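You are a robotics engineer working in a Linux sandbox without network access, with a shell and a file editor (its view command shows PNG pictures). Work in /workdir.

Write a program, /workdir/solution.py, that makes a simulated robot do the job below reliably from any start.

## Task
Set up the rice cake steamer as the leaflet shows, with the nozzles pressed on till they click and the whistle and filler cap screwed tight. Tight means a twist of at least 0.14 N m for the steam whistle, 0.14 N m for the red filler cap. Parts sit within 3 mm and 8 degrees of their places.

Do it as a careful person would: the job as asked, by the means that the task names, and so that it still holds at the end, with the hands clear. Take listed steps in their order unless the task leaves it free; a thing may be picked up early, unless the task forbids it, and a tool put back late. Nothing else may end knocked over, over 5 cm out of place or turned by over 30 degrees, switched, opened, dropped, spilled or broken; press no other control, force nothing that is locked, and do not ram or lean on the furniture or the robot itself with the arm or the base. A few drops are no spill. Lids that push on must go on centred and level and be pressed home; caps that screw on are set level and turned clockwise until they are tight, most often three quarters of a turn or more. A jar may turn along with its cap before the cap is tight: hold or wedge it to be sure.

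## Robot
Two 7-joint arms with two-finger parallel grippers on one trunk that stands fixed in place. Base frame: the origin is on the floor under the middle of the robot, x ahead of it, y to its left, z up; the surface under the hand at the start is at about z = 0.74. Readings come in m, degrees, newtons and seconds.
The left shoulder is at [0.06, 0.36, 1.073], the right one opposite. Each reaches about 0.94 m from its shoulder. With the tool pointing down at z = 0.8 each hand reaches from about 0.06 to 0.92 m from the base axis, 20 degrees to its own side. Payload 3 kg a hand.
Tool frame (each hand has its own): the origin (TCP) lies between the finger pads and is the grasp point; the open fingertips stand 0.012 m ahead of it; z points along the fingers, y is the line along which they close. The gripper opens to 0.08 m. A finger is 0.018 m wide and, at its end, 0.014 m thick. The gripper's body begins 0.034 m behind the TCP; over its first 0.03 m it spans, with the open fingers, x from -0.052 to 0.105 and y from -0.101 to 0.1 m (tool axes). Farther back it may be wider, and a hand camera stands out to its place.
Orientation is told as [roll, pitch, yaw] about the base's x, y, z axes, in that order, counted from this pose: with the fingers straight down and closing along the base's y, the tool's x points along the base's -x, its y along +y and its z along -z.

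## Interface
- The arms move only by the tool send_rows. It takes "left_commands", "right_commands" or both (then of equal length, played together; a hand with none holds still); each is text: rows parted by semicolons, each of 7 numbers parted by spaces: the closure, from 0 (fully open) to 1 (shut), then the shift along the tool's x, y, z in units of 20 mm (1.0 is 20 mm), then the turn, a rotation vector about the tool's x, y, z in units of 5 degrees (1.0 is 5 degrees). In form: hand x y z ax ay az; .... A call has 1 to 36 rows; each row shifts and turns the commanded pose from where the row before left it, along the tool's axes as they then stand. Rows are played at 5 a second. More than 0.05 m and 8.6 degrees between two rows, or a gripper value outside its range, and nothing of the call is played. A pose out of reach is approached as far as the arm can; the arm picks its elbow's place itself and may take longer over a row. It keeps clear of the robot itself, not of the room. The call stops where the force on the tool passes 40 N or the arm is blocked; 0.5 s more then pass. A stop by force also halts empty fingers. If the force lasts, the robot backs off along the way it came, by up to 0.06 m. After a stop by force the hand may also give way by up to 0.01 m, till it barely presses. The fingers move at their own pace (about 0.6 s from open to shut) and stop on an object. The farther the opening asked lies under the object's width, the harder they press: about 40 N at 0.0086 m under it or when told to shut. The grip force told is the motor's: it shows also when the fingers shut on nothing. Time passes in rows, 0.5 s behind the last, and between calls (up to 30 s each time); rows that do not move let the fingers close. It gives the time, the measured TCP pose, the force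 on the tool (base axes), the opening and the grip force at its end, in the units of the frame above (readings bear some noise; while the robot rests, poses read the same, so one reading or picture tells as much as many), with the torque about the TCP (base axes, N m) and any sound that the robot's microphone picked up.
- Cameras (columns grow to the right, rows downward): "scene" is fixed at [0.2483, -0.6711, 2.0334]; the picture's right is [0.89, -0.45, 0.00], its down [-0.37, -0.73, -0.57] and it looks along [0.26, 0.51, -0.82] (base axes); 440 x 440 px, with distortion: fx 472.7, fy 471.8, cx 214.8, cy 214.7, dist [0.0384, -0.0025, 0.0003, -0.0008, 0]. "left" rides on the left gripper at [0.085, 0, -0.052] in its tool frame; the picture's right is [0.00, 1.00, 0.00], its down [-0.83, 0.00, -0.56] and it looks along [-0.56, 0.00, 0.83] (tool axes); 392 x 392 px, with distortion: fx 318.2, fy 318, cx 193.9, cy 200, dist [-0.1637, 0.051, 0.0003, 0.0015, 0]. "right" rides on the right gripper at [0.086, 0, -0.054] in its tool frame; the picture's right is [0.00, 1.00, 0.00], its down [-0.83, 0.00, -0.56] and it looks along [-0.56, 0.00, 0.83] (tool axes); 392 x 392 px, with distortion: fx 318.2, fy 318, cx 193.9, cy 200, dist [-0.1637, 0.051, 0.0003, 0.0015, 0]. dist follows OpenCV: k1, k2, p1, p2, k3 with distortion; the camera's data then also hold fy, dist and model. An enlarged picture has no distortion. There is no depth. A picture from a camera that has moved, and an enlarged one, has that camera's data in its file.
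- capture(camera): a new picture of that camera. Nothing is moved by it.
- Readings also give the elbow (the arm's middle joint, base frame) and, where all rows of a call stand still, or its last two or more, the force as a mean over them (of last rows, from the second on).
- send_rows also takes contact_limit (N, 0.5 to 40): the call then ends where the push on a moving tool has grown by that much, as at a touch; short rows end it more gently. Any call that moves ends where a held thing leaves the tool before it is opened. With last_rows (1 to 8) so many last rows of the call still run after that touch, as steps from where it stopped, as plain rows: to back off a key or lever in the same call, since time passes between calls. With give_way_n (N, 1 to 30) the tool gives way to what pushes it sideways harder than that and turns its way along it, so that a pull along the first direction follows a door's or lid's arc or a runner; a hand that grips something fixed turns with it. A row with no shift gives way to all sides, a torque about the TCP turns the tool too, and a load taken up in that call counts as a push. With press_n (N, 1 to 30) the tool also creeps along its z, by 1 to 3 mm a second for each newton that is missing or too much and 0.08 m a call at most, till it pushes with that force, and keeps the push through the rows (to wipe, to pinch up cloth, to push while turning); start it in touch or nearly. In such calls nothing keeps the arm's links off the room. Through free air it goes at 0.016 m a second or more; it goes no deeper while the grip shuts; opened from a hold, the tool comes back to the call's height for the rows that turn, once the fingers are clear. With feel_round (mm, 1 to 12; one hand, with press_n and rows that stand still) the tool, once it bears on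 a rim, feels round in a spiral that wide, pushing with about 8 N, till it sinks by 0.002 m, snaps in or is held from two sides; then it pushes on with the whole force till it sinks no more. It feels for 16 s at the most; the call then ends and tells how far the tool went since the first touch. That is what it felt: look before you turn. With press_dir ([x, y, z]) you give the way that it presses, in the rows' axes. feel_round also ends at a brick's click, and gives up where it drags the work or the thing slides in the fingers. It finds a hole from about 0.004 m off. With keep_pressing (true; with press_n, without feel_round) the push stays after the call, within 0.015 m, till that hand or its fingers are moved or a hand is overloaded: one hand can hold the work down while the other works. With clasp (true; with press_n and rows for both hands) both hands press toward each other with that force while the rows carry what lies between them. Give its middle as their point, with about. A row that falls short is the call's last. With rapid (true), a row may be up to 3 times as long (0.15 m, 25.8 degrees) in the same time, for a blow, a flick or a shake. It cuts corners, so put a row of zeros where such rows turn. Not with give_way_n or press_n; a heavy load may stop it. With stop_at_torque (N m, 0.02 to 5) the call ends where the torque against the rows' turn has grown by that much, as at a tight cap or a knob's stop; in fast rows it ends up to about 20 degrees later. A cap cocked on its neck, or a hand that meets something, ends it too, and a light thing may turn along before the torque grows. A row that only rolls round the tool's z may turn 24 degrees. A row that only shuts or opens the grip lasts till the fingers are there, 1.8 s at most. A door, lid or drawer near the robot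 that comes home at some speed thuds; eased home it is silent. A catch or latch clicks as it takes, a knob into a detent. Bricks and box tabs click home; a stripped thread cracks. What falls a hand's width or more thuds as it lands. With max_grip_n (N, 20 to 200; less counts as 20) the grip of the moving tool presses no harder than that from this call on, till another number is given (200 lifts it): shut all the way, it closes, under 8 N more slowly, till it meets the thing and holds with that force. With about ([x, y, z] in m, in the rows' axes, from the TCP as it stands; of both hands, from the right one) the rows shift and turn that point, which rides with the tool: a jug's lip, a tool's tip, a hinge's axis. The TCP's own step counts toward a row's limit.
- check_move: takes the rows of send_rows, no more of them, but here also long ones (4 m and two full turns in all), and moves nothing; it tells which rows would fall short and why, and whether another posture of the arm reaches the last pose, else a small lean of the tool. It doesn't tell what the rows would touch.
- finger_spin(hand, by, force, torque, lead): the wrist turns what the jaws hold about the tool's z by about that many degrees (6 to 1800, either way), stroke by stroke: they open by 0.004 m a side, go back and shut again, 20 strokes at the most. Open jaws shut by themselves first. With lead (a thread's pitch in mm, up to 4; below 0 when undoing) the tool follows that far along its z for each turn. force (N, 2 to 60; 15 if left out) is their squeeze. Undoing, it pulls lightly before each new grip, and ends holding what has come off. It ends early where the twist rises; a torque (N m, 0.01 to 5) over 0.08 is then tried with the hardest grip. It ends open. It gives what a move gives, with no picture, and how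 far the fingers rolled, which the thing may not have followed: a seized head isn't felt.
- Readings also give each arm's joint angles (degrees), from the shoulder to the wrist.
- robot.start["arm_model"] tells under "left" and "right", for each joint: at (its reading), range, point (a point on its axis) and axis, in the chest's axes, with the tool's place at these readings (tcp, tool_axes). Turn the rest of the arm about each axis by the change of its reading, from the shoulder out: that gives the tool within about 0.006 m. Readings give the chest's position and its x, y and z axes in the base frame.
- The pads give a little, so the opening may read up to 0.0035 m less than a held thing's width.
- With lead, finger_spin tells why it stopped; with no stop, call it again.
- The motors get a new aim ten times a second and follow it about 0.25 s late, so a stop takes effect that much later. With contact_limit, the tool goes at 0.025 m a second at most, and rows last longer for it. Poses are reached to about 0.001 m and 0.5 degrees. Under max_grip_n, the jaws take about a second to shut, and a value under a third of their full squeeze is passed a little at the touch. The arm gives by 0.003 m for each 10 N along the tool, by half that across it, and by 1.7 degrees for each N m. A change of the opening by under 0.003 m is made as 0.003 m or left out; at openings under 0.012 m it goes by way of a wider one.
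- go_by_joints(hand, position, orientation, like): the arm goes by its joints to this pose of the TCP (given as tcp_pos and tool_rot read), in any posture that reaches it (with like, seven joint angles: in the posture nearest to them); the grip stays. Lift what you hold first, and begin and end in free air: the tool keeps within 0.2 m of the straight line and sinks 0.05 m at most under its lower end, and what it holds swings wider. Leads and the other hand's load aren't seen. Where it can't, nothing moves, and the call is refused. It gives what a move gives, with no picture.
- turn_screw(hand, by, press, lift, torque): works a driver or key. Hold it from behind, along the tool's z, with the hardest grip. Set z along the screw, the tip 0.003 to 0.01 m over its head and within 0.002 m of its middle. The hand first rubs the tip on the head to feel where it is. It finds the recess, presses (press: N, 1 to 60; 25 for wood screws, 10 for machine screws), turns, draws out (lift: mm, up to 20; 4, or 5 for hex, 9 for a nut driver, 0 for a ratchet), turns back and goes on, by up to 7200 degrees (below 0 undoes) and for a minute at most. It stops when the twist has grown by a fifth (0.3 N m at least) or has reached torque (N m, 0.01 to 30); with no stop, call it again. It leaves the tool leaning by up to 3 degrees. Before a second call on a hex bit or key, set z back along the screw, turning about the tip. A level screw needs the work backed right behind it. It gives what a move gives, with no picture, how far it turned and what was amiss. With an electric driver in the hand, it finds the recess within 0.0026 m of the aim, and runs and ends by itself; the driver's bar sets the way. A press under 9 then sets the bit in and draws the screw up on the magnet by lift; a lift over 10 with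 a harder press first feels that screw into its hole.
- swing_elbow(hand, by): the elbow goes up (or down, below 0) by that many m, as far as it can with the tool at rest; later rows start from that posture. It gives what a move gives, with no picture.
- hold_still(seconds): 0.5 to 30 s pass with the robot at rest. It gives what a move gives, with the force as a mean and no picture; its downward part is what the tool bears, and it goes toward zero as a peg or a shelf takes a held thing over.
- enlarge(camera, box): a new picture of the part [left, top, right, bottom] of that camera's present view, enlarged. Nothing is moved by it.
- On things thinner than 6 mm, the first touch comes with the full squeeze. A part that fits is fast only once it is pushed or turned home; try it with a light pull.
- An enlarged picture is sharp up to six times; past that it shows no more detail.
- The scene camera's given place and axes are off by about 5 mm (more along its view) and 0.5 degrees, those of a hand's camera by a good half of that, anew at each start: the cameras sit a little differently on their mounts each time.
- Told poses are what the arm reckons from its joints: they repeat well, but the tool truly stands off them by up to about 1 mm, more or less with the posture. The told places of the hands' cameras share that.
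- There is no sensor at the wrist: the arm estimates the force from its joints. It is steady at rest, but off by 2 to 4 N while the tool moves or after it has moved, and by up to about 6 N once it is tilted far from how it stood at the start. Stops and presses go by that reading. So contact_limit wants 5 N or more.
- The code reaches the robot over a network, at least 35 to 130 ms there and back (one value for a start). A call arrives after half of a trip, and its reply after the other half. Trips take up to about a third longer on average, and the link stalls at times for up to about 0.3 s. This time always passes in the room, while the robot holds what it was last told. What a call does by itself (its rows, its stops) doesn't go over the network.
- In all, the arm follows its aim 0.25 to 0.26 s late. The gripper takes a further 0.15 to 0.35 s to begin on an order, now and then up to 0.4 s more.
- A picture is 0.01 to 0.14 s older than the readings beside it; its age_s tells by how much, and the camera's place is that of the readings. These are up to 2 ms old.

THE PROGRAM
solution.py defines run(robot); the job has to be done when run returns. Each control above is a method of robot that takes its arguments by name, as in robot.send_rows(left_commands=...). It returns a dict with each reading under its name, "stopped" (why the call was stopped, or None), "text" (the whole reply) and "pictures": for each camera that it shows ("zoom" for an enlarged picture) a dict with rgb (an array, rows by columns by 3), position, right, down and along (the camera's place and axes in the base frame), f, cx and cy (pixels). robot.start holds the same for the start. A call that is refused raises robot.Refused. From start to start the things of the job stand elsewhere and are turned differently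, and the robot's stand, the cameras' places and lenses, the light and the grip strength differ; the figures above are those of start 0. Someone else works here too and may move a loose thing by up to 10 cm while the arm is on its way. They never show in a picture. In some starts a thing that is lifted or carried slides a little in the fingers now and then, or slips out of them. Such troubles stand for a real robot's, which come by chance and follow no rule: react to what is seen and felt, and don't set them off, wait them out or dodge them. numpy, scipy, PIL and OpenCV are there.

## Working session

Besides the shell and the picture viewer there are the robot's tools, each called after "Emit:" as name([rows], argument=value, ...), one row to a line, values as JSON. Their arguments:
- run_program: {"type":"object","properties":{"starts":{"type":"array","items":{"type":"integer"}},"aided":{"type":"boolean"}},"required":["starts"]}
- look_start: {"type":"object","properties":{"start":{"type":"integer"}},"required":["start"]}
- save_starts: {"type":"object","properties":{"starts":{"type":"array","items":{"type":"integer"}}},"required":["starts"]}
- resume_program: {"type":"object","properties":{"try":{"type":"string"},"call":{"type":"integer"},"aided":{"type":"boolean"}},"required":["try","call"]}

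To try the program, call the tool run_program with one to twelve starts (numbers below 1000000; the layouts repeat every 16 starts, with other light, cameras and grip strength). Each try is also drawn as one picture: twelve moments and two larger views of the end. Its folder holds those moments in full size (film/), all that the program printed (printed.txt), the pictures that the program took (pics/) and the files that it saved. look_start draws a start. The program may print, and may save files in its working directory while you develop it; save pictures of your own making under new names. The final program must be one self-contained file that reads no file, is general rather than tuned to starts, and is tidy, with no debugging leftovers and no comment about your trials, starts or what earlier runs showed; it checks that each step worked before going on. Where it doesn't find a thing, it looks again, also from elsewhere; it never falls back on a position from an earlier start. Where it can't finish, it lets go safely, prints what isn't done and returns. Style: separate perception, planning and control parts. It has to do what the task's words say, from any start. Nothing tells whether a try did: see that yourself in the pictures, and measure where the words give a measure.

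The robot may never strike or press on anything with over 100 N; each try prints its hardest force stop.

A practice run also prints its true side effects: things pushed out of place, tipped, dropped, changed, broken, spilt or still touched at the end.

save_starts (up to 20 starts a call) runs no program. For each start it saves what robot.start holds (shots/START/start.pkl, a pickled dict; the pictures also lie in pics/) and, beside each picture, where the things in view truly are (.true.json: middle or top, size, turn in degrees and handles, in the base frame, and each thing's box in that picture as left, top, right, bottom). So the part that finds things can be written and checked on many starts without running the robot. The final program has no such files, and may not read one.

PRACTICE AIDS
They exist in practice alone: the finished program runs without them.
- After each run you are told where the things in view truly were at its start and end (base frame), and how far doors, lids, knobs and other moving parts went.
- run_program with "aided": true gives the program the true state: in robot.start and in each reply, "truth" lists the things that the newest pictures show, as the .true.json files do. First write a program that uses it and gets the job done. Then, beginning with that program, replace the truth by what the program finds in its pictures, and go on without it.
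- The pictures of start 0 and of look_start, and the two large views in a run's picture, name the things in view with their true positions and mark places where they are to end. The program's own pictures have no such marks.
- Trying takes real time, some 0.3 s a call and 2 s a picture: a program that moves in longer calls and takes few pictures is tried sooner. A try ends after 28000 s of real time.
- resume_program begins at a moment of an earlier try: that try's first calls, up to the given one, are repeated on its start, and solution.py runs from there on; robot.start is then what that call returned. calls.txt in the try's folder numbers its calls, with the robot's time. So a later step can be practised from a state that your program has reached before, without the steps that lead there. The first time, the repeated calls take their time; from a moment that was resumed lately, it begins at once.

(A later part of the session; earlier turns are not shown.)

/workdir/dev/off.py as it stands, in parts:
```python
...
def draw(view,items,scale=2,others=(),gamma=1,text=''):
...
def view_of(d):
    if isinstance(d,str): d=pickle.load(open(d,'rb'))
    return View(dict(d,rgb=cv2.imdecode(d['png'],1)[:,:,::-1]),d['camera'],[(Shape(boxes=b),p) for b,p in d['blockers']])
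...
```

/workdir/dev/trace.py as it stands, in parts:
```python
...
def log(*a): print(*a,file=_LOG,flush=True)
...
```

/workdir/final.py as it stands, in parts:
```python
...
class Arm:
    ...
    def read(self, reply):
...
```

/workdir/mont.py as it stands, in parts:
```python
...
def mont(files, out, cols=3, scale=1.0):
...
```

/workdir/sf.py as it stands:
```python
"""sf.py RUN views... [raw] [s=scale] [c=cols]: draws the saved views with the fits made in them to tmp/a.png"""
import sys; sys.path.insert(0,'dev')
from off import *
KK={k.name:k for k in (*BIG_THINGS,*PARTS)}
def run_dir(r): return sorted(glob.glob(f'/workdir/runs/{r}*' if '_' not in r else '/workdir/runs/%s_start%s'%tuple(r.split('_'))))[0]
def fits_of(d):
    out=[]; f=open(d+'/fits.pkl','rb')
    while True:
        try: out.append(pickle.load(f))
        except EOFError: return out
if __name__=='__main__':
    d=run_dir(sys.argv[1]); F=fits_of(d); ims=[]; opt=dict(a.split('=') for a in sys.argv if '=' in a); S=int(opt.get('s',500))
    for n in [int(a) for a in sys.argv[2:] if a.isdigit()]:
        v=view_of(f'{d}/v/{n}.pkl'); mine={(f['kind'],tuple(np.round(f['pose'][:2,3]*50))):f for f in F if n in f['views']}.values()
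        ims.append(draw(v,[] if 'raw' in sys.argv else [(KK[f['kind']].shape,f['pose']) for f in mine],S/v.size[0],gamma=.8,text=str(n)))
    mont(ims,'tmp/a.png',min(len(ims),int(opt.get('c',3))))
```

Emit:
run_program(starts=[106,107,108,109,110,111,112,113])

```text
start 106: the program ran to its end; ended at 1142 s after 756 calls; force stops 0; side effects: none; picture: runs/040_start106/film.png
truly, at the start (base frame, m): steamer boiler middle [0.66, 0.002, 0.782], turned -90.0 degrees; steamer lid middle [0.818, 0.38, 0.76], turned 50.0 degrees; cake strainer middle [0.478, -0.015, 0.748], turned -4.0 degrees; bamboo mould middle [0.799, -0.161, 0.776], turned -36.0 degrees; cake strainer middle [0.613, -0.515, 0.748], turned 62.0 degrees; bamboo mould middle [0.48, -0.197, 0.776], turned -18.0 degrees; cake strainer middle [0.616, -0.206, 0.748], turned -143.0 degrees; bamboo mould middle [0.809, -0.341, 0.776], turned 0.0 degrees; cake strainer middle [0.801, -0.41, 0.748], turned 155.0 degrees; bamboo mould middle [0.456, -0.102, 0.776], turned -12.0 degrees; cake pusher middle [0.708, -0.403, 0.803], turned -89.0 degrees; steam nozzle middle [0.793, 0.095, 0.749], turned -108.0 degrees; steam nozzle middle [0.598, 0.277, 0.749], turned 38.0 degrees; steam nozzle middle [0.562, 0.394, 0.749], turned -27.0 degrees; steam nozzle middle [0.392, 0.168, 0.749], turned 52.0 degrees; steam whistle middle [0.878, -0.275, 0.75], turned 51.0 degrees
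truly, at the end (base frame, m): steamer boiler middle [0.659, 0.001, 0.782], turned -90.0 degrees; steamer lid middle [0.658, 0.0, 0.837], turned 90.0 degrees; bamboo mould middle [0.689, 0.091, 0.868], turned 54.0 degrees; bamboo mould middle [0.689, 0.03, 0.868], turned 43.0 degrees; bamboo mould middle [0.69, -0.09, 0.868], turned 120.0 degrees; bamboo mould middle [0.689, -0.029, 0.868], turned -116.0 degrees; cake pusher middle [0.622, 0.108, 0.887], turned 107.0 degrees; steam nozzle middle [0.69, 0.091, 0.837], turned -123.0 degrees; steam nozzle middle [0.69, -0.029, 0.838], turned -23.0 degrees; steam nozzle middle [0.69, 0.031, 0.837], turned -74.0 degrees; steam whistle middle [0.624, 0.055, 0.858], turned 102.0 degrees; red filler cap middle [0.626, -0.09, 0.835], turned 7.0 degrees
Trouble with the nozzle: the right arm did not get through (stopped in row 6 (right hand): the held thing left the tool; the commanded pose is now the measured one).
The steamer is set up.

start 107: the program ran to its end; ended at 1116 s after 774 calls; force stops 0; side effects: none; picture: runs/040_start107/film.png
truly, at the start (base frame, m): steamer boiler middle [0.669, 0.195, 0.782], turned 178.0 degrees; steamer lid middle [0.764, 0.484, 0.76], turned 54.0 degrees; cake strainer middle [0.798, -0.231, 0.763], turned 54.0 degrees; bamboo mould middle [0.563, 0.034, 0.776], turned 8.0 degrees; cake strainer middle [0.582, -0.382, 0.748], turned -16.0 degrees; bamboo mould middle [0.522, -0.234, 0.776], turned 141.0 degrees; cake strainer middle [0.554, -0.047, 0.748], turned 52.0 degrees; bamboo mould middle [0.77, -0.316, 0.776], turned 40.0 degrees; cake strainer middle [0.746, -0.175, 0.748], turned 82.0 degrees; bamboo mould middle [0.885, -0.253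, 0.776], turned 39.0 degrees; cake pusher middle [0.664, -0.297, 0.803], turned -79.0 degrees; steam nozzle middle [0.458, -0.006, 0.749], turned -139.0 degrees; steam nozzle middle [0.471, 0.072, 0.749], turned 121.0 degrees; steam nozzle middle [0.579, 0.326, 0.749], turned 170.0 degrees; steam nozzle middle [0.365, 0.169, 0.749], turned 29.0 degrees; steam whistle middle [0.65, 0.037, 0.75], turned 91.0 degrees
truly, at the end (base frame, m): steamer boiler middle [0.669, 0.195, 0.782], turned 178.0 degrees; steamer lid middle [0.669, 0.195, 0.837], turned 178.0 degrees; bamboo mould middle [0.759, 0.224, 0.868], turned -22.0 degrees; bamboo mould middle [0.699, 0.226, 0.868], turned 47.0 degrees; bamboo mould middle [0.639, 0.228, 0.868], turned 113.0 degrees; bamboo mould middle [0.58, 0.23, 0.868], turned 65.0 degrees; cake pusher middle [0.56, 0.162, 0.887], turned 131.0 degrees; steam nozzle middle [0.7, 0.226, 0.837], turned -31.0 degrees; steam nozzle middle [0.58, 0.229, 0.837], turned -135.0 degrees; steam nozzle middle [0.64, 0.228, 0.837], turned 28.0 degrees; steam whistle middle [0.613, 0.163, 0.858], turned -73.0 degrees; red filler cap middle [0.758, 0.16, 0.835], turned 166.0 degrees
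Trouble with the whistle: the left arm did not get through (stopped in row 5 (left hand): the held thing left the tool; the commanded pose is now the measured one).
The steamer is set up.

start 108: the program ran to its end; ended at 1540 s after 970 calls; force stops 0; side effects: none; picture: runs/040_start108/film.png
truly, at the start (base frame, m): steamer boiler middle [0.606, 0.113, 0.782], turned -92.0 degrees; steamer lid middle [0.85, 0.439, 0.76], turned 170.0 degrees; cake strainer middle [0.538, -0.161, 0.748], turned -35.0 degrees; bamboo mould middle [0.483, 0.005, 0.776], turned 17.0 degrees; cake strainer middle [0.896, -0.221, 0.748], turned 136.0 degrees; bamboo mould middle [0.818, -0.34, 0.776], turned 174.0 degrees; cake strainer middle [0.726, -0.248, 0.753], turned -141.0 degrees; bamboo mould middle [0.363, -0.238, 0.776], turned 178.0 degrees; cake strainer middle [0.796, -0.257, 0.748], turned 155.0 degrees; bamboo mould middle [0.746, -0.365, 0.776], turned -23.0 degrees; cake pusher middle [0.667, -0.302, 0.803], turned -93.0 degrees; steam nozzle middle [0.632, 0.356, 0.749], turned 62.0 degrees; steam nozzle middle [0.448, 0.161, 0.749], turned -68.0 degrees; steam nozzle middle [0.485, 0.533, 0.749], turned 162.0 degrees; steam nozzle middle [0.44, 0.239, 0.749], turned 51.0 degrees; steam whistle middle [0.743, -0.041, 0.75], turned 81.0 degrees
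truly, at the end (base frame, m): steamer boiler middle [0.606, 0.113, 0.782], turned -92.0 degrees; steamer lid middle [0.605, 0.112, 0.837], turned 88.0 degrees; cake strainer middle [0.634, 0.021, 0.848], turned -67.0 degrees; bamboo mould middle [0.636, 0.081, 0.868], turned -30.0 degrees; cake strainer middle [0.635, 0.081, 0.848], turned 80.0 degrees; bamboo mould middle [0.638, 0.14, 0.868], turned -143.0 degrees; bamboo mould middle [0.639, 0.2, 0.868], turned 29.0 degrees; cake strainer middle [0.638, 0.14, 0.848], turned -12.0 degrees; bamboo mould middle [0.634, 0.022, 0.868], turned -85.0 degrees; cake pusher middle [0.572, 0.22, 0.887], turned 100.0 degrees; steam nozzle middle [0.634, 0.021, 0.837], turned 76.0 degrees; steam nozzle middle [0.636, 0.081, 0.837], turned 125.0 degrees; steam whistle middle [0.573, 0.168, 0.858], turned -91.0 degrees; red filler cap middle [0.569, 0.023, 0.835], turned -166.0 degrees
Trouble with the nozzle: the nozzle is not where it was.
Trouble with the pusher: the pusher does not sit where it should.
The steamer is set up.

start 109: the program ran to its end; ended at 942 s after 622 calls; force stops 0; side effects: none; picture: runs/040_start109/film.png
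truly, at the start (base frame, m): steamer boiler middle [0.622, -0.014, 0.782], turned -5.0 degrees; steamer lid middle [0.858, 0.341, 0.76], turned -177.0 degrees; cake strainer middle [0.883, -0.369, 0.748], turned 112.0 degrees; bamboo mould middle [0.576, -0.235, 0.776], turned -126.0 degrees; cake strainer middle [0.928, -0.301, 0.748], turned 167.0 degrees; bamboo mould middle [0.776, -0.417, 0.776], turned 173.0 degrees; cake strainer middle [0.522, -0.335, 0.748], turned 119.0 degrees; bamboo mould middle [0.584, -0.428, 0.776], turned -5.0 degrees; cake strainer middle [0.78, -0.487, 0.748], turned 165.0 degrees; bamboo mould middle [0.538, -0.535, 0.776], turned 144.0 degrees; cake pusher middle [0.687, -0.422, 0.803], turned -94.0 degrees; steam nozzle middle [0.628, 0.43, 0.749], turned 87.0 degrees; steam nozzle middle [0.568, 0.185, 0.749], turned -84.0 degrees; steam nozzle middle [0.711, 0.461, 0.749], turned 24.0 degrees; steam nozzle middle [0.527, 0.42, 0.749], turned -63.0 degrees; steam whistle middle [0.856, -0.217, 0.75], turned -99.0 degrees
truly, at the end (base frame, m): steamer boiler middle [0.621, -0.014, 0.782], turned -5.0 degrees; steamer lid middle [0.621, -0.015, 0.837], turned 175.0 degrees; bamboo mould middle [0.593, 0.019, 0.868], turned 5.0 degrees; cake strainer middle [0.534, 0.025, 0.848], turned 94.0 degrees; bamboo mould middle [0.713, 0.008, 0.868], turned -147.0 degrees; bamboo mould middle [0.654, 0.014, 0.868], turned 33.0 degrees; bamboo mould middle [0.535, 0.025, 0.868], turned 65.0 degrees; cake pusher middle [0.511, -0.041, 0.887], turned 176.0 degrees; steam nozzle middle [0.714, 0.009, 0.837], turned -130.0 degrees; steam nozzle middle [0.594, 0.02, 0.837], turned -48.0 degrees; steam nozzle middle [0.654, 0.014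, 0.838], turned -71.0 degrees; steam whistle middle [0.563, -0.044, 0.858], turned 131.0 degrees; red filler cap middle [0.708, -0.056, 0.835], turned -5.0 degrees
The steamer is set up.

start 110: the program ran to its end; ended at 1786 s after 1239 calls; force stops 0; side effects: none; picture: runs/040_start110/film.png
truly, at the start (base frame, m): steamer boiler middle [0.601, 0.155, 0.782], turned 6.0 degrees; steamer lid middle [0.766, 0.429, 0.76], turned -81.0 degrees; cake strainer middle [0.514, -0.064, 0.748], turned -117.0 degrees; bamboo mould middle [0.798, 0.064, 0.776], turned 21.0 degrees; cake strainer middle [0.589, 0.0, 0.748], turned -25.0 degrees; bamboo mould middle [0.8, -0.003, 0.776], turned 5.0 degrees; cake strainer middle [0.6, -0.135, 0.748], turned -16.0 degrees; bamboo mould middle [0.495, -0.234, 0.776], turned -132.0 degrees; cake strainer middle [0.818, -0.132, 0.748], turned -106.0 degrees; bamboo mould middle [0.81, -0.39, 0.776], turned -39.0 degrees; cake pusher middle [0.676, -0.239, 0.803], turned -95.0 degrees; steam nozzle middle [0.635, 0.386, 0.749], turned 1.0 degrees; steam nozzle middle [0.62, 0.477, 0.749], turned -6.0 degrees; steam nozzle middle [0.583, 0.572, 0.749], turned 56.0 degrees; steam nozzle middle [0.525, 0.359, 0.749], turned 164.0 degrees; steam whistle middle [0.791, 0.173, 0.75], turned -98.0 degrees
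truly, at the end (base frame, m): steamer boiler middle [0.576, 0.152, 0.782], turned 4.0 degrees; steamer lid middle [0.576, 0.151, 0.837], turned -176.0 degrees; bamboo mould middle [0.664, 0.19, 0.868], turned 169.0 degrees; cake strainer middle [0.543, 0.182, 0.848], turned 24.0 degrees; bamboo mould middle [0.543, 0.182, 0.868], turned 27.0 degrees; bamboo mould middle [0.483, 0.177, 0.868], turned -146.0 degrees; bamboo mould middle [0.602, 0.185, 0.868], turned -6.0 degrees; cake pusher middle [0.471, 0.107, 0.887], turned -57.0 degrees; steam nozzle middle [0.663, 0.19, 0.837], turned 19.0 degrees; steam nozzle middle [0.603, 0.186, 0.837], turned 70.0 degrees; steam nozzle middle [0.543, 0.181, 0.837], turned -13.0 degrees; steam nozzle middle [0.483, 0.176, 0.837], turned -131.0 degrees; red filler cap middle [0.668, 0.125, 0.835], turned 81.0 degrees
Trouble with the filler cap: the filler cap does not go into its place.
Trouble with the mould: the right arm did not get through (stopped in row 6 (right hand): the held thing left the tool; the commanded pose is now the measured one).
Trouble with the pusher: the pusher does not sit where it should.
Trouble with the pusher: the pusher does not sit where it should.
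The steamer is set up.

start 111: the program ran to its end; ended at 1084 s after 682 calls; force stops 0; side effects: none; picture: runs/040_start111/film.png
truly, at the start (base frame, m): steamer boiler middle [0.608, 0.086, 0.782], turned -179.0 degrees; steamer lid middle [0.679, 0.566, 0.76], turned 68.0 degrees; cake strainer middle [0.588, -0.22, 0.748], turned -15.0 degrees; bamboo mould middle [0.564, -0.052, 0.776], turned 89.0 degrees; cake strainer middle [0.783, -0.203, 0.748], turned 177.0 degrees; bamboo mould middle [0.552, -0.378, 0.776], turned -147.0 degrees; cake strainer middle [0.482, -0.115, 0.748], turned -40.0 degrees; bamboo mould middle [0.412, -0.164, 0.776], turned 33.0 degrees; cake strainer middle [0.507, -0.275, 0.748], turned -2.0 degrees; bamboo mould middle [0.83, -0.27, 0.776], turned -162.0 degrees; cake pusher middle [0.666, -0.33, 0.803], turned -88.0 degrees; steam nozzle middle [0.595, 0.256, 0.749], turned 110.0 degrees; steam nozzle middle [0.701, 0.231, 0.749], turned -102.0 degrees; steam nozzle middle [0.753, 0.347, 0.749], turned -97.0 degrees; steam nozzle middle [0.588, 0.359, 0.749], turned -76.0 degrees; steam whistle middle [0.714, -0.045, 0.75], turned 44.0 degrees
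truly, at the end (base frame, m): steamer boiler middle [0.609, 0.086, 0.782], turned -179.0 degrees; steamer lid middle [0.609, 0.085, 0.837], turned -179.0 degrees; bamboo mould middle [0.518, 0.116, 0.868], turned -100.0 degrees; bamboo mould middle [0.578, 0.116, 0.868], turned 84.0 degrees; cake pusher middle [0.502, 0.048, 0.887], turned -122.0 degrees; steam nozzle middle [0.639, 0.118, 0.837], turned 110.0 degrees; steam nozzle middle [0.699, 0.119, 0.837], turned 36.0 degrees; steam nozzle middle [0.579, 0.117, 0.837], turned 70.0 degrees; steam nozzle middle [0.519, 0.116, 0.838], turned -91.0 degrees; steam whistle middle [0.555, 0.05, 0.858], turned -140.0 degrees
The steamer is set up.

start 112: the program ran to its end; ended at 1022 s after 728 calls; force stops 1, the hardest at 40 N; side effects: none; picture: runs/040_start112/film.png
truly, at the start (base frame, m): steamer boiler middle [0.535, 0.176, 0.782], turned -2.0 degrees; steamer lid middle [0.755, 0.415, 0.76], turned -90.0 degrees; bamboo mould middle [0.811, -0.265, 0.776], turned -147.0 degrees; cake strainer middle [0.592, -0.286, 0.748], turned 9.0 degrees; bamboo mould middle [0.456, -0.299, 0.776], turned -53.0 degrees; cake strainer middle [0.591, 0.013, 0.748], turned -149.0 degrees; bamboo mould middle [0.442, -0.379, 0.776], turned -153.0 degrees; cake strainer middle [0.59, -0.338, 0.748], turned 70.0 degrees; bamboo mould middle [0.743, -0.235, 0.776], turned -5.0 degrees; cake pusher middle [0.653, -0.283, 0.803], turned -93.0 degrees; steam nozzle middle [0.572, 0.414, 0.749], turned -160.0 degrees; steam nozzle middle [0.783, 0.63, 0.749], turned 122.0 degrees; steam nozzle middle [0.641, 0.516, 0.749], turned 113.0 degrees; steam nozzle middle [0.499, 0.581, 0.749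], turned -122.0 degrees; steam whistle middle [0.75, -0.132, 0.75], turned 114.0 degrees; red filler cap middle [0.73, -0.393, 0.747], turned -40.0 degrees
truly, at the end (base frame, m): steamer boiler middle [0.535, 0.175, 0.782], turned -2.0 degrees; steamer lid middle [0.536, 0.176, 0.837], turned 178.0 degrees; bamboo mould middle [0.568, 0.206, 0.868], turned -76.0 degrees; bamboo mould middle [0.508, 0.209, 0.868], turned -41.0 degrees; bamboo mould middle [0.448, 0.211, 0.868], turned -7.0 degrees; cake pusher middle [0.426, 0.143, 0.887], turned -31.0 degrees; steam nozzle middle [0.567, 0.206, 0.837], turned -27.0 degrees; steam nozzle middle [0.447, 0.211, 0.837], turned 180.0 degrees; steam nozzle middle [0.627, 0.204, 0.837], turned -158.0 degrees; steam nozzle middle [0.507, 0.209, 0.837], turned -124.0 degrees; steam whistle middle [0.479, 0.144, 0.858], turned -63.0 degrees
Trouble with the filler cap: the filler cap is not where it was.
The steamer is set up.

start 113: the program ran to its end; ended at 1676 s after 1164 calls; force stops 0; side effects: none; picture: runs/040_start113/film.png
truly, at the start (base frame, m): steamer boiler middle [0.731, 0.186, 0.782], turned -70.0 degrees; steamer lid middle [0.841, 0.576, 0.76], turned -177.0 degrees; cake strainer middle [0.871, -0.134, 0.748], turned 83.0 degrees; bamboo mould middle [0.432, 0.071, 0.776], turned -131.0 degrees; cake strainer middle [0.66, -0.066, 0.748], turned 6.0 degrees; bamboo mould middle [0.556, -0.219, 0.776], turned -159.0 degrees; cake strainer middle [0.525, 0.07, 0.748], turned -53.0 degrees; bamboo mould middle [0.647, -0.172, 0.776], turned -170.0 degrees; cake strainer middle [0.791, -0.209, 0.748], turned -134.0 degrees; bamboo mould middle [0.85, -0.057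, 0.776], turned -145.0 degrees; cake pusher middle [0.718, -0.254, 0.803], turned -92.0 degrees; steam nozzle middle [0.863, 0.398, 0.749], turned 77.0 degrees; steam nozzle middle [0.48, 0.365, 0.749], turned 165.0 degrees; steam nozzle middle [0.514, 0.266, 0.749], turned -172.0 degrees; steam nozzle middle [0.537, 0.536, 0.749], turned 14.0 degrees; steam whistle middle [0.577, -0.103, 0.75], turned -47.0 degrees
truly, at the end (base frame, m): steamer boiler middle [0.73, 0.186, 0.782], turned -71.0 degrees; steamer lid middle [0.729, 0.187, 0.837], turned 109.0 degrees; cake strainer middle [0.728, 0.282, 0.848], turned -124.0 degrees; bamboo mould middle [0.788, 0.113, 0.868], turned -158.0 degrees; bamboo mould middle [0.748, 0.226, 0.868], turned -125.0 degrees; bamboo mould middle [0.768, 0.17, 0.868], turned 104.0 degrees; bamboo mould middle [0.728, 0.283, 0.868], turned 87.0 degrees; cake pusher middle [0.658, 0.277, 0.887], turned -116.0 degrees; steam nozzle middle [0.729, 0.282, 0.838], turned 80.0 degrees; steam nozzle middle [0.749, 0.226, 0.838], turned -41.0 degrees; steam nozzle middle [0.769, 0.169, 0.838], turned -28.0 degrees; steam nozzle middle [0.789, 0.113, 0.837], turned -13.0 degrees; steam whistle middle [0.678, 0.227, 0.858], turned -175.0 degrees; red filler cap middle [0.727, 0.091, 0.835], turned 98.0 degrees
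Trouble with the nozzle: the left arm did not get through (stopped in row 5 (left hand): the held thing left the tool; the commanded pose is now the measured one).
Trouble with the mould: the left arm did not get through (stopped in row 4 (left hand): the held thing left the tool; the commanded pose is now the measured one).
Trouble with the mould: the mould is not where it was.
The steamer is set up.
```

```bash
cd /workdir && export OMP_NUM_THREADS=1 OPENBLAS_NUM_THREADS=1 && cat > endv.py <<'EOF'
"""endv.py RUN: the last view of the whole steamer in each try (traced runs)"""
from sf import *
import re
ims=[]
for d in sorted(glob.glob('runs/'+sys.argv[1]+'*')):
    ns=[int(n) for n in re.findall(r'seated review \w+ mould \[(\d+)\]',open(d+'/log.txt').read())]
    n=ns[-4] if len(ns)>3 else ns[0]
    for m in range(n-1,n-6,-1):
        v=view_of(f'{d}/v/{m}.pkl')
        if v.focal<700 and v.size[0]>700: break
    ims.append(draw(v,[],400/v.size[0],text=d[5:]))
mont(ims,'tmp/a.png',4)
EOF
python3 endv.py 040; grep -B3 -A1 "40 N\|passed" runs/040_start112/log.txt | cut -c1-200 | head -12; for s in 108 110; do echo == $s; awk '/STATE.*pusher/{p=1} p' runs/040_start$s/log.txt | grep -v "^  #" | cut -c1-170; done
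```

```text
  #459 t655 send l n8 contact_limit=6 [446.8 210.1 851.4] [-0.1, -0.6, -92.3] F [1.4, 1.6, -1.9] w26.2/41 STOP:row 4: touch
INSERT nozzle True [-0.1 0.1 6.0](-0.2 -0.0 -0.1) lean1
  #460 t658 send l n10 press_n=30 [446.8 210.0 844.6] [-0.1, -0.2, -92.4] F [-11.0, 4.9, 29.3] w26.3/40  heard: snap
  #461 t658 send l n2 [446.5 210.0 844.6] [0.0, -0.2, -92.4] F [0.2, -1.1, -3.2] w26.3/40 STOP:row 2: the force on the tool passed its limit at 40 N (the readings are from after the stop); the command
  #462 t660 send l n2 [446.4 210.1 844.6] [0.0, -0.2, -92.4] F [-0.7, 0.4, -3.2] w36.3/0 
== 108
STATE 835 pusher 0 cpu 182 real 1597
PLAN pusher [667.8 -302.0 803.0] t0 mount right lean0 op27 c1.4/3.2
    locate pusher [153] s0.85 n142 [-0.3 0.1 -0.3](0.1 0.1 0.6)
    locate pusher [154] s0.81 n156 [-0.8 0.3 -0.1](0.0 0.1 4.6)
    locate pusher [153, 154] s0.82 n296 [0.2 -0.1 -0.4](0.1 0.1 0.0)
    locate_held pusher [155] s0.81 n156 [1.0 0.1 0.1](-0.1 -0.5 0.0)
    locate_held pusher [156] s0.79 n142 [0.3 -0.0 0.2](0.0 -0.5 0.0)
    locate lid [156] s0.88 n170 [-0.8 0.6 0.6](-0.1 -0.2 0.3)
INSERT pusher True [-0.1 -0.4 -0.6](0.0 -0.1 0.1) lean2
    seated check_seat False pusher [157] s0.83 n133 [-2.1 -0.7 -0.0](1.2 -2.8 -0.0)
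TROUBLE do the pusher does not sit where it should
STATE 862 stock cpu 185 real 1644
    locate lid [158, 159, 160, 161, 162, 163, 164, 165] s0.83 n942 [-0.4 0.3 0.2](-0.0 0.0 0.1)
SURVEY 158 165 missing [] changed []
    seated review True mould [167] s0.98 n320 [-0.7 0.7 -0.4](-0.1 -0.0 -0.0)
    seated review True mould [168] s1.00 n238 [-0.4 -0.5 -0.2](-0.2 0.0 0.0)
    seated review True mould [169] s1.00 n247 [-0.4 -1.2 0.2](-0.1 -0.1 0.0)
    seated review True mould [170] s1.00 n296 [-0.6 -0.9 -0.5](0.0 -0.0 -0.0)
    seated review False pusher [171] s0.86 n103 [-2.7 -1.4 0.3](1.3 -2.8 0.0)
STATE 929 pusher 0 cpu 189 real 1706
PLAN pusher [570.9 221.3 887.0] t5 mount left lean0 op27 c1.6/3.5
    locate pusher [173] s0.89 n123 [-0.5 -0.8 0.2](0.0 -0.0 0.3)
    locate pusher [174] s0.82 n144 [-0.3 -0.0 -0.7](-0.0 0.1 -0.7)
    locate pusher [173, 174] s0.82 n268 [0.4 0.2 -0.9](-0.1 0.2 -0.1)
    locate_held pusher [175] s0.81 n151 [1.4 0.3 0.2](-0.2 0.2 -0.0)
    locate_held pusher [176] s0.84 n142 [0.4 -0.1 -0.1](0.1 -0.1 0.0)
    locate lid [176] s0.92 n187 [0.5 0.3 0.5](-0.1 0.2 0.1)
INSERT pusher True [0.1 -0.7 -0.4](0.2 0.0 0.1) lean5
    seated check_seat True pusher [177] s0.90 n126 [0.1 0.5 -0.6](-0.1 -1.3 0.0)
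    seated review True mould [179] s0.98 n321 [-0.6 0.7 -0.1](-0.2 -0.0 0.0)
    seated review True mould [180] s1.00 n238 [-0.4 -0.5 -0.1](-0.2 0.0 -0.0)
    seated review True mould [181] s1.00 n248 [-0.4 -1.2 0.2](-0.1 -0.1 -0.0)
    seated review True mould [182] s0.99 n296 [-0.6 -1.0 -0.4](0.0 0.0 0.0)
    seated review True pusher [183] s0.84 n101 [-0.3 -0.8 0.1](0.2 0.3 0.0)
STATE 970 end cpu 194 real 1772
RSS 273
== 110
STATE 942 pusher 0 cpu 221 real 1749
PLAN pusher [376.0 -20.9 747.8] t88 mount left lean26 op27 c3.6/10.3
    locate pusher [181] s0.85 n229 [-0.5 0.3 1.4](0.1 0.1 0.1)
    locate pusher [182] s0.78 n237 [0.5 0.3 -0.9](-0.0 -0.0 0.0)
    locate pusher [181, 182] s0.64 n466 [0.3 0.0 -0.8](0.1 0.0 -0.2)
    locate_held pusher [183] s0.86 n188 [0.2 0.3 0.0](-0.2 0.3 0.3)
    locate_held pusher [184] s0.84 n188 [-0.1 0.2 -0.0](0.1 0.1 -0.1)
INSERT pusher True [0.3 0.1 -0.8](0.1 -0.1 -0.2) lean62
    seated check_seat False pusher [185] s0.82 n147 [2.9 0.4 0.4](0.4 2.2 -0.0)
TROUBLE do the pusher does not sit where it should
STATE 973 stock cpu 225 real 1809
    locate lid [186, 187, 188, 189, 190, 191, 192, 193] s0.65 n915 [1.0 0.2 1.1](-0.3 -0.0 0.1)
SURVEY 186 193 missing [] changed []
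    seated review True mould [195] s0.98 n323 [1.0 -0.1 -0.0](-0.2 -0.3 0.0)
    seated review True mould [196] s1.00 n298 [-0.7 -0.2 -0.4](-0.1 -0.3 -0.0)
    seated review True mould [197] s1.00 n281 [-0.6 0.9 -0.4](-0.1 -0.2 0.0)
    seated review True mould [198] s1.00 n301 [-0.8 0.9 -0.6](-0.1 -0.1 -0.0)
STATE 1040 pusher 0 cpu 231 real 1867
PLAN pusher [469.8 106.6 887.5] t0 mount right lean0 op27 c1.4/2.8
    locate pusher [201] s0.85 n136 [-0.0 0.2 -1.3](0.1 -0.0 -0.1)
    locate pusher [202] s0.77 n147 [0.2 0.1 0.3](0.1 -0.0 -1.0)
    locate pusher [201, 202] s0.78 n281 [-0.0 0.1 -0.2](0.0 -0.1 -0.1)
    locate_held pusher [203] s0.77 n159 [-0.1 -0.2 0.1](0.1 -0.7 0.0)
    locate_held pusher [204] s0.86 n147 [0.1 0.2 0.6](-0.0 -0.7 -0.0)
    locate lid [204] s0.93 n192 [-0.7 1.0 0.3](-0.0 -0.2 0.2)
INSERT pusher True [0.6 -0.2 -0.3](-0.2 -0.0 0.1) lean2
    seated check_seat False pusher [205] s0.90 n134 [1.1 1.7 0.1](-2.0 1.4 -0.0)
TROUBLE do the pusher does not sit where it should
STATE 1067 stock cpu 234 real 1916
    locate lid [206, 207, 208, 209, 210, 211, 212, 213] s0.74 n918 [-0.8 -0.7 1.3](-0.4 0.0 0.1)
SURVEY 206 213 missing [] changed []
    seated review True mould [215] s1.00 n306 [1.4 -0.0 -0.5](-0.1 0.1 -0.0)
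    seated review True mould [216] s1.00 n262 [-0.3 -0.2 -0.2](-0.1 0.1 -0.0)
    seated review True mould [217] s1.00 n266 [-0.1 1.0 -0.1](-0.1 0.3 0.0)
    seated review True mould [218] s0.99 n309 [-0.4 1.1 -0.1](-0.1 0.3 0.0)
    seated review False pusher [219] s0.93 n121 [2.1 2.7 -0.7](-2.7 1.5 0.0)
    locate lid [206, 207, 208, 209, 210, 211, 212, 213, 220, 221, 222, 223, 224, 225, 226, 227] s0.76 n1431 [0.6 -0.5 1.7](-0.3 -0.2 0.1)
SURVEY 206 227 missing [] changed []
    seated review True mould [229] s0.98 n322 [1.0 -0.0 -0.1](-0.1 -0.3 -0.0)
    seated review True mould [230] s1.00 n298 [-0.7 -0.2 -0.4](-0.1 -0.3 0.0)
    seated review True mould [231] s1.00 n280 [-0.6 0.9 -0.5](-0.1 -0.2 -0.0)
    seated review True mould [232] s0.99 n303 [-0.8 0.9 -0.8](-0.1 -0.1 -0.0)
STATE 1195 pusher 0 cpu 246 real 2037
PLAN pusher [471.6 109.2 887.4] t3 mount right lean3 op27 c1.7/3.1
    locate pusher [235] s0.93 n134 [0.4 0.5 -0.8](0.2 -0.3 0.3)
    locate pusher [236] s0.83 n149 [0.2 -0.3 0.2](0.1 -0.0 -3.6)
    locate pusher [235, 236] s0.87 n283 [0.1 -0.2 0.0](-0.0 0.0 3.2)
    locate_held pusher [237] s0.82 n159 [0.8 -0.3 0.2](0.3 0.4 0.0)
    locate_held pusher [238] s0.82 n148 [-0.1 -0.0 0.0](0.1 -0.1 -0.0)
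    locate lid [238] s0.95 n130 [-1.1 0.4 -0.3](0.0 -0.0 0.2)
INSERT pusher True [0.3 0.5 -0.7](0.3 -0.0 0.0) lean0
    seated check_seat True pusher [239] s0.89 n134 [0.0 -0.3 -0.8](0.2 0.8 0.0)
    seated review True mould [241] s0.99 n308 [1.3 0.1 -0.6](-0.2 0.1 -0.0)
    seated review True mould [242] s1.00 n262 [-0.4 -0.1 -0.4](-0.2 0.1 -0.0)
    seated review True mould [243] s1.00 n266 [-0.1 1.1 -0.3](-0.2 0.3 -0.0)
    seated review True mould [244] s0.99 n309 [-0.5 1.1 -0.3](-0.2 0.3 -0.0)
    seated review True pusher [245] s0.90 n121 [1.4 0.3 -0.1](-0.1 0.2 0.0)
STATE 1239 end cpu 251 real 2108
RSS 363
```

View /workdir/tmp/a.png

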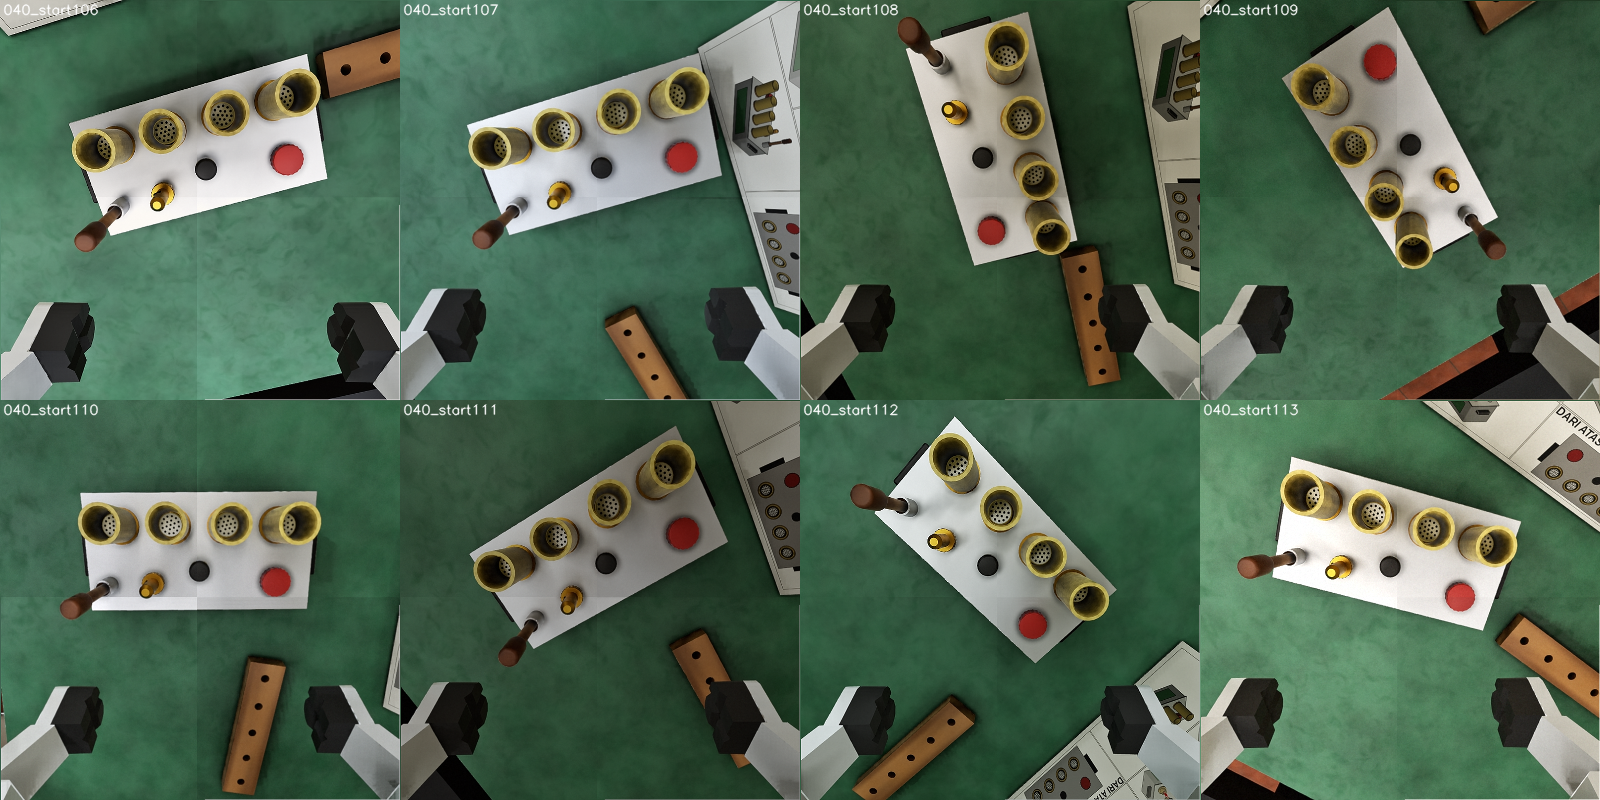

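```bash
cd /workdir && awk '/STATE.*filler/{p=1} /STATE.*whistle/{p=0} p' runs/040_start110/log.txt | grep -v -E "^  #.*(send . n[0-9]+ \[)" | cut -c1-190 | head -90
```

```text
STATE 115 filler cap 0 cpu 17 real 168
  #117 t134 go_b l n1 [359.9 501.2 1169.0] [-0.3, 9.9, -0.3] F [0.9, 0.9, 1.2] w33.3/0  from [-14 -35  -6 136  -6  88 -19] to [-22 -35   0 136  -3  88 -22] [359.7 501.5 1168.5]
  #120 t140 go_b r n1 [676.4 -240.7 1011.0] [0.1, -0.1, 100.1] F [-1.1, 0.9, 1.0] w79.9/0  from [  8  16   2 105   0  58 -88] to [  8  16   2 105   0  58 -88] [676.7 -241.1 1010.8]
PLAN pusher [675.6 -238.8 802.9] t0 set down right lean38 op27 c4.6/26.0
    locate pusher [19] s0.80 n167 [0.1 0.1 -0.1](-0.0 -0.1 1.6)
  #129 t167 send r n5 contact_limit=8 [676.3 -240.5 890.5] [-0.1, -38.1, 100.0] F [-0.8, 0.6, 0.2] w27.1/0 
  #130 t170 send r n9 contact_limit=8 [675.9 -240.9 851.0] [0.4, -37.9, 99.8] F [-1.0, 0.4, 1.2] w27.1/0 
    locate pusher [20] s0.83 n183 [0.0 0.7 0.7](-0.1 -0.1 0.1)
    locate pusher [19, 20] s0.82 n348 [0.2 -0.5 0.3](-0.1 -0.0 7.6)
  #132 t171 send r n2 contact_limit=8 [676.3 -241.5 850.8] [0.4, -37.9, 99.8] F [-1.2, 0.4, 1.3] w27.1/0 
    locate_held pusher [21] s0.81 n179 [-0.3 -0.1 0.1](0.1 -0.3 -0.1)
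  #137 t186 send r n27 contact_limit=10 [403.1 -60.8 783.8] [0.3, 50.3, -60.1] F [-1.5, 0.2, 1.0] w17.5/39 
    locate_held pusher [22] s0.86 n179 [0.2 -0.1 -0.1](-0.0 0.3 0.0)
  #139 t188 send r n4 contact_limit=8 [403.6 -61.1 773.0] [-0.3, 50.3, -60.2] F [-1.2, 0.0, 0.2] w17.5/39 
  #140 t190 send r n7 contact_limit=6 [403.5 -61.1 754.8] [-0.2, 50.3, -60.2] F [-1.1, -0.4, 0.8] w17.5/39 STOP:row 6: touch
  #145 t209 go_b r n1 [934.3 -296.5 917.5] [-0.3, 35.0, -172.7] F [-1.5, -0.2, 1.4] w27.4/0  from [  -4   60   12   61  -14   24 -177] to [   3   59    1   61    2   24 -185] [934.2 -295.6 9
    locate filler cap [23] s0.44 n73 [-1.0 0.3 1.8](-0.0 0.0 0.0)
PLAN filler cap [935.2 -294.8 747.1] t0 mount right lean35 op43 c5.4/10.6
  #152 t219 send r n9 contact_limit=10 [932.6 -295.2 818.3] [-0.2, 35.0, -172.7] F [-1.6, 0.1, 2.6] w27.4/0 
    locate filler cap [24] s0.86 n105 [1.7 0.4 4.5](-0.0 0.2 0.1)
  #155 t223 send r n6 contact_limit=8 [934.6 -294.7 797.5] [-0.2, 35.0, -172.7] F [-2.5, -0.6, 1.9] w43.6/0 
  #156 t225 send r n9 contact_limit=8 [934.4 -295.1 757.7] [0.4, 35.2, -172.4] F [-1.7, -0.2, 3.4] w43.6/0 
    locate filler cap [25] s0.87 n107 [0.6 0.1 -1.6](-0.0 0.0 0.1)
    locate filler cap [24, 25] s0.75 n212 [-0.0 0.1 -2.4](-0.1 0.1 -1.5)
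  #158 t226 send r n2 contact_limit=8 [934.4 -295.1 757.5] [0.4, 35.1, -172.4] F [-1.7, -0.2, 3.4] w43.6/0 
    locate_held filler cap [26] s0.96 n83 [2.8 -0.1 -1.9](0.1 -0.2 0.0)
    locate_held filler cap [27] s0.96 n82 [-0.0 0.1 0.0](-0.0 -0.0 -0.0)
    locate lid [27] s1.00 n65 [0.4 0.5 0.1](0.1 -0.1 0.2)
  #165 t238 send r n4 contact_limit=8 [690.9 132.0 864.8] [0.0, 35.3, 170.5] F [-2.8, -0.3, 2.0] w31.7/40 
  #166 t240 send r n3 contact_limit=8 [690.5 132.3 857.1] [0.0, 35.3, 170.5] F [-2.5, 0.5, 4.0] w31.7/39 
  #167 t241 send r n8 contact_limit=6 [690.3 132.4 857.1] [0.0, 35.3, 170.5] F [-2.4, 0.3, 3.3] w31.7/39 STOP:row 3: touch
INSERT filler cap False [-0.4 0.0 15.1](-0.0 -0.0 -0.3) lean35
    locate_held filler cap [28] s0.96 n82 [-0.1 -0.0 0.0](0.0 0.1 0.0)
    locate lid [28] s1.00 n60 [0.3 -0.1 0.1](-0.0 0.0 0.3)
  #172 t248 send r n4 contact_limit=8 [691.6 130.4 864.3] [0.3, 35.1, -158.9] F [-1.5, 0.0, 1.6] w31.7/39 
  #173 t250 send r n3 contact_limit=8 [690.8 130.6 856.8] [-0.2, 35.1, -158.7] F [-1.4, 1.2, 3.6] w31.7/39 
  #174 t251 send r n8 contact_limit=6 [690.7 130.4 856.8] [-0.2, 35.3, -158.8] F [-1.0, 0.4, 1.9] w31.7/39 STOP:row 3: touch
INSERT filler cap False [-0.2 0.2 15.0](0.3 -0.0 0.4) lean35
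    locate_held filler cap [29] s0.96 n82 [-0.1 -0.0 0.0](0.0 0.0 0.0)
    locate lid [29] s1.00 n66 [0.8 -0.1 -0.4](0.1 -0.2 0.3)
  #180 t266 send r n4 contact_limit=8 [695.6 128.9 864.1] [0.4, 35.0, -68.9] F [-1.8, 0.4, -0.1] w31.7/38 
  #181 t267 send r n3 contact_limit=8 [695.6 129.1 856.9] [0.4, 35.0, -69.0] F [-1.8, 1.1, 0.5] w31.7/39 
  #182 t268 send r n8 contact_limit=6 [695.7 128.9 856.7] [0.4, 35.1, -69.0] F [-1.8, 0.2, 1.1] w31.7/39 STOP:row 3: touch
INSERT filler cap False [0.2 0.4 14.9](-0.1 -0.1 -0.1) lean35
TROUBLE do the filler cap does not go into its place
  #186 t283 send r n16 contact_limit=10 [351.3 199.9 793.0] [0.0, 5.2, -179.7] F [-1.8, -0.2, 1.7] w31.7/39 
    locate_held filler cap [30] s0.91 n82 [-1.7 0.0 0.5](0.0 0.1 0.0)
  #188 t285 send r n3 contact_limit=8 [352.7 199.6 784.5] [0.0, 5.2, -179.7] F [-1.5, 0.5, 1.4] w31.7/40 
  #189 t287 send r n7 contact_limit=6 [352.8 200.1 762.4] [0.0, 5.2, -179.7] F [-1.7, 0.5, 1.1] w31.7/39 STOP:row 7: touch
STATE 192 stock cpu 73 real 421
  #194 t299 go_b r n1 [359.8 -399.5 1170.6] [-0.1, 9.9, -0.1] F [-1.0, 1.5, 1.4] w41.6/0  from [ 19 -43 -19 138 -12  92   7] to [ -6 -40   0 139  -1  90  -6] [359.8 -399.8 1170.5]
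  #197 t302 go_b l n1 [360.0 500.3 1170.5] [-0.3, 9.9, -0.2] F [1.1, 1.2, 1.9] w33.3/0  from [-22 -35   0 136  -3  88 -22] to [-22 -35   0 136  -3  88 -22] [360.0 500.1 1170.1]
  #220 t316 go_b l n1 [359.8 500.7 1169.5] [0.0, 10.1, -0.2] F [-0.2, 2.7, 2.1] w79.9/0  from [-31 -35   6 136   0  88 -26] to [-23 -35   0 136  -3  88 -22] [360.0 500.5 1169.5]
  #243 t330 go_b r n1 [360.5 -400.3 1170.1] [0.1, 10.0, 0.0] F [-0.8, 0.4, 0.2] w79.5/0  from [-15 -40   6 139   2  91 -10] to [ -7 -40   0 139   0  90  -7] [360.1 -400.2 1170.1]
    locate lid [31, 32, 33, 34, 35, 36, 37, 38] s0.63 n1441 [0.7 -0.3 2.1](-0.5 0.0 0.1)
SURVEY 31 38 missing [] changed []
  #246 t348 go_b l n1 [594.4 115.4 1086.0] [-0.2, 19.7, -99.3] F [1.0, 0.2, 0.2] w79.9/0  from [  7  11  25 102 -23  76 -59] to [ 35  10  -5 102 -18  75 -63] [594.4 115.6 1085.9]
    seated review False filler cap [40] s0.27 n122 [3.2 -3.7 0.2](-0.2 -1.1 0.0)
    seated review False whistle [41] s0.05 n179 [3.7 1.6 -0.2](-6.4 -2.8 -134.9)
    seated review False nozzle [42] s0.04 n322 [0.9 0.2 0.0](-0.0 0.1 -0.0)
    seated review False nozzle [43] s0.05 n313 [-2.9 -2.3 -0.1](0.2 -0.2 0.0)
    seated review False nozzle [44] s0.04 n317 [-0.9 0.4 -0.0](-0.0 -0.1 0.0)
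    seated review False nozzle [45] s0.05 n325 [-0.1 0.4 -0.0](-0.0 -0.2 0.0)
    seated review False pusher [46] s0.14 n125 [1.4 3.3 -0.3](-0.6 0.4 -0.0)
  #260 t357 go_b l n1 [360.0 499.7 1170.2] [-0.2, 10.1, -0.3] F [0.5, 1.9, 1.5] w79.9/0  from [  4 -38 -20 135 -14  91  -9] to [-22 -35   0 136  -3  88 -22] [359.9 500.1 1170.1]
STATE 261 filler cap 0 cpu 86 real 495
  #263 t364 go_b r n1 [348.5 199.0 915.2] [0.0, 0.0, 15.2] F [-1.6, 0.6, 0.4] w79.5/0  from [ 27  30  38 108 -24  49  63] to [ 61  24   1 109   0  46  48] [348.8 199.0 914.8]
PLAN filler cap [347.6 199.7 747.1] t0 mount right lean0 op43 c1.4/4.7
  #270 t370 send r n9 contact_limit=10 [347.4 199.8 815.5] [0.1, 0.1, 0.2] F [-0.2, 0.6, 1.3] w79.5/0 
    locate filler cap [48] s0.96 n144 [-0.2 0.2 0.9](0.1 -0.4 0.2)
  #273 t374 send r n6 contact_limit=8 [347.3 200.0 795.7] [0.1, 0.1, 0.2] F [-1.2, 0.9, 1.2] w43.6/0 
  #274 t376 send r n10 contact_limit=8 [347.8 199.6 754.9] [-0.3, -0.2, 0.2] F [0.4, 0.2, 1.3] w43.6/0 
    locate filler cap [49] s0.94 n156 [0.7 0.0 -1.4](-0.1 0.1 0.1)
    locate filler cap [48, 49] s0.94 n301 [1.1 0.0 -1.7](-0.1 -0.5 2.6)
  #276 t377 send r n2 contact_limit=8 [347.8 199.6 755.0] [-0.3, -0.2, 0.2] F [0.5, 0.2, 1.2] w43.6/0 
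    locate_held filler cap [50] s0.97 n116 [0.6 0.0 0.3](0.2 0.4 -0.0)
    locate_held filler cap [51] s0.94 n115 [-0.0 -0.0 -0.0](-0.1 0.6 0.0)
    locate lid [51] s1.00 n86 [2.0 0.4 -0.2](-0.1 0.1 0.2)
  #283 t389 send r n4 contact_limit=8 [695.5 131.4 865.9] [-0.2, -1.0, 5.6] F [-1.5, 1.1, 1.0] w31.7/39 
  #284 t390 send r n3 contact_limit=8 [695.8 131.3 857.2] [-0.2, -0.9, 5.6] F [-1.7, 1.2, 1.1] w31.7/39 
  #285 t392 send r n8 contact_limit=6 [695.4 131.4 847.5] [-0.3, -0.9, 5.7] F [-0.7, 0.8, 2.1] w31.7/39 STOP:row 5: touch
INSERT filler cap True [-0.4 -0.5 4.3](-0.3 0.1 -0.2) lean1
    seated check_seat True filler cap [52] s0.99 n141 [-0.1 -0.1 -0.2](0.1 -2.0 0.0)
  #290 t400 go_b r n1 [361.3 -403.1 1165.6] [0.6, 10.1, 0.3] F [-1.1, 0.5, 0.0] w41.6/0  from [ 16 -42 -17 139 -10  91   4] to [ -7 -39   0 139   0  90  -7] [361.5 -402.9 1166.0]
    locate filler cap [53] s0.94 n146 [1.5 0.5 -0.2](0.0 -0.3 -0.1)
  #295 t410 send l n6 contact_limit=8 [694.2 131.7 887.4] [-0.2, 0.2, -159.5] F [0.9, 0.3, 0.8] w42.9/0 
  #296 t412 send l n10 contact_limit=8 [694.1 131.5 848.0] [-0.1, 0.2, -159.5] F [1.0, 0.2, 0.9] w42.9/0 
    locate filler cap [54] s0.86 n156 [-0.2 -0.4 -0.3](0.1 0.0 1.6)
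    locate filler cap [53, 54] s0.94 n301 [-0.1 -0.2 -0.2](-0.1 -0.2 -0.6)
  #298 t414 send l n2 contact_limit=8 [694.0 131.4 848.0] [0.3, 0.0, -159.0] F [0.4, 0.9, 0.6] w42.9/0 
```

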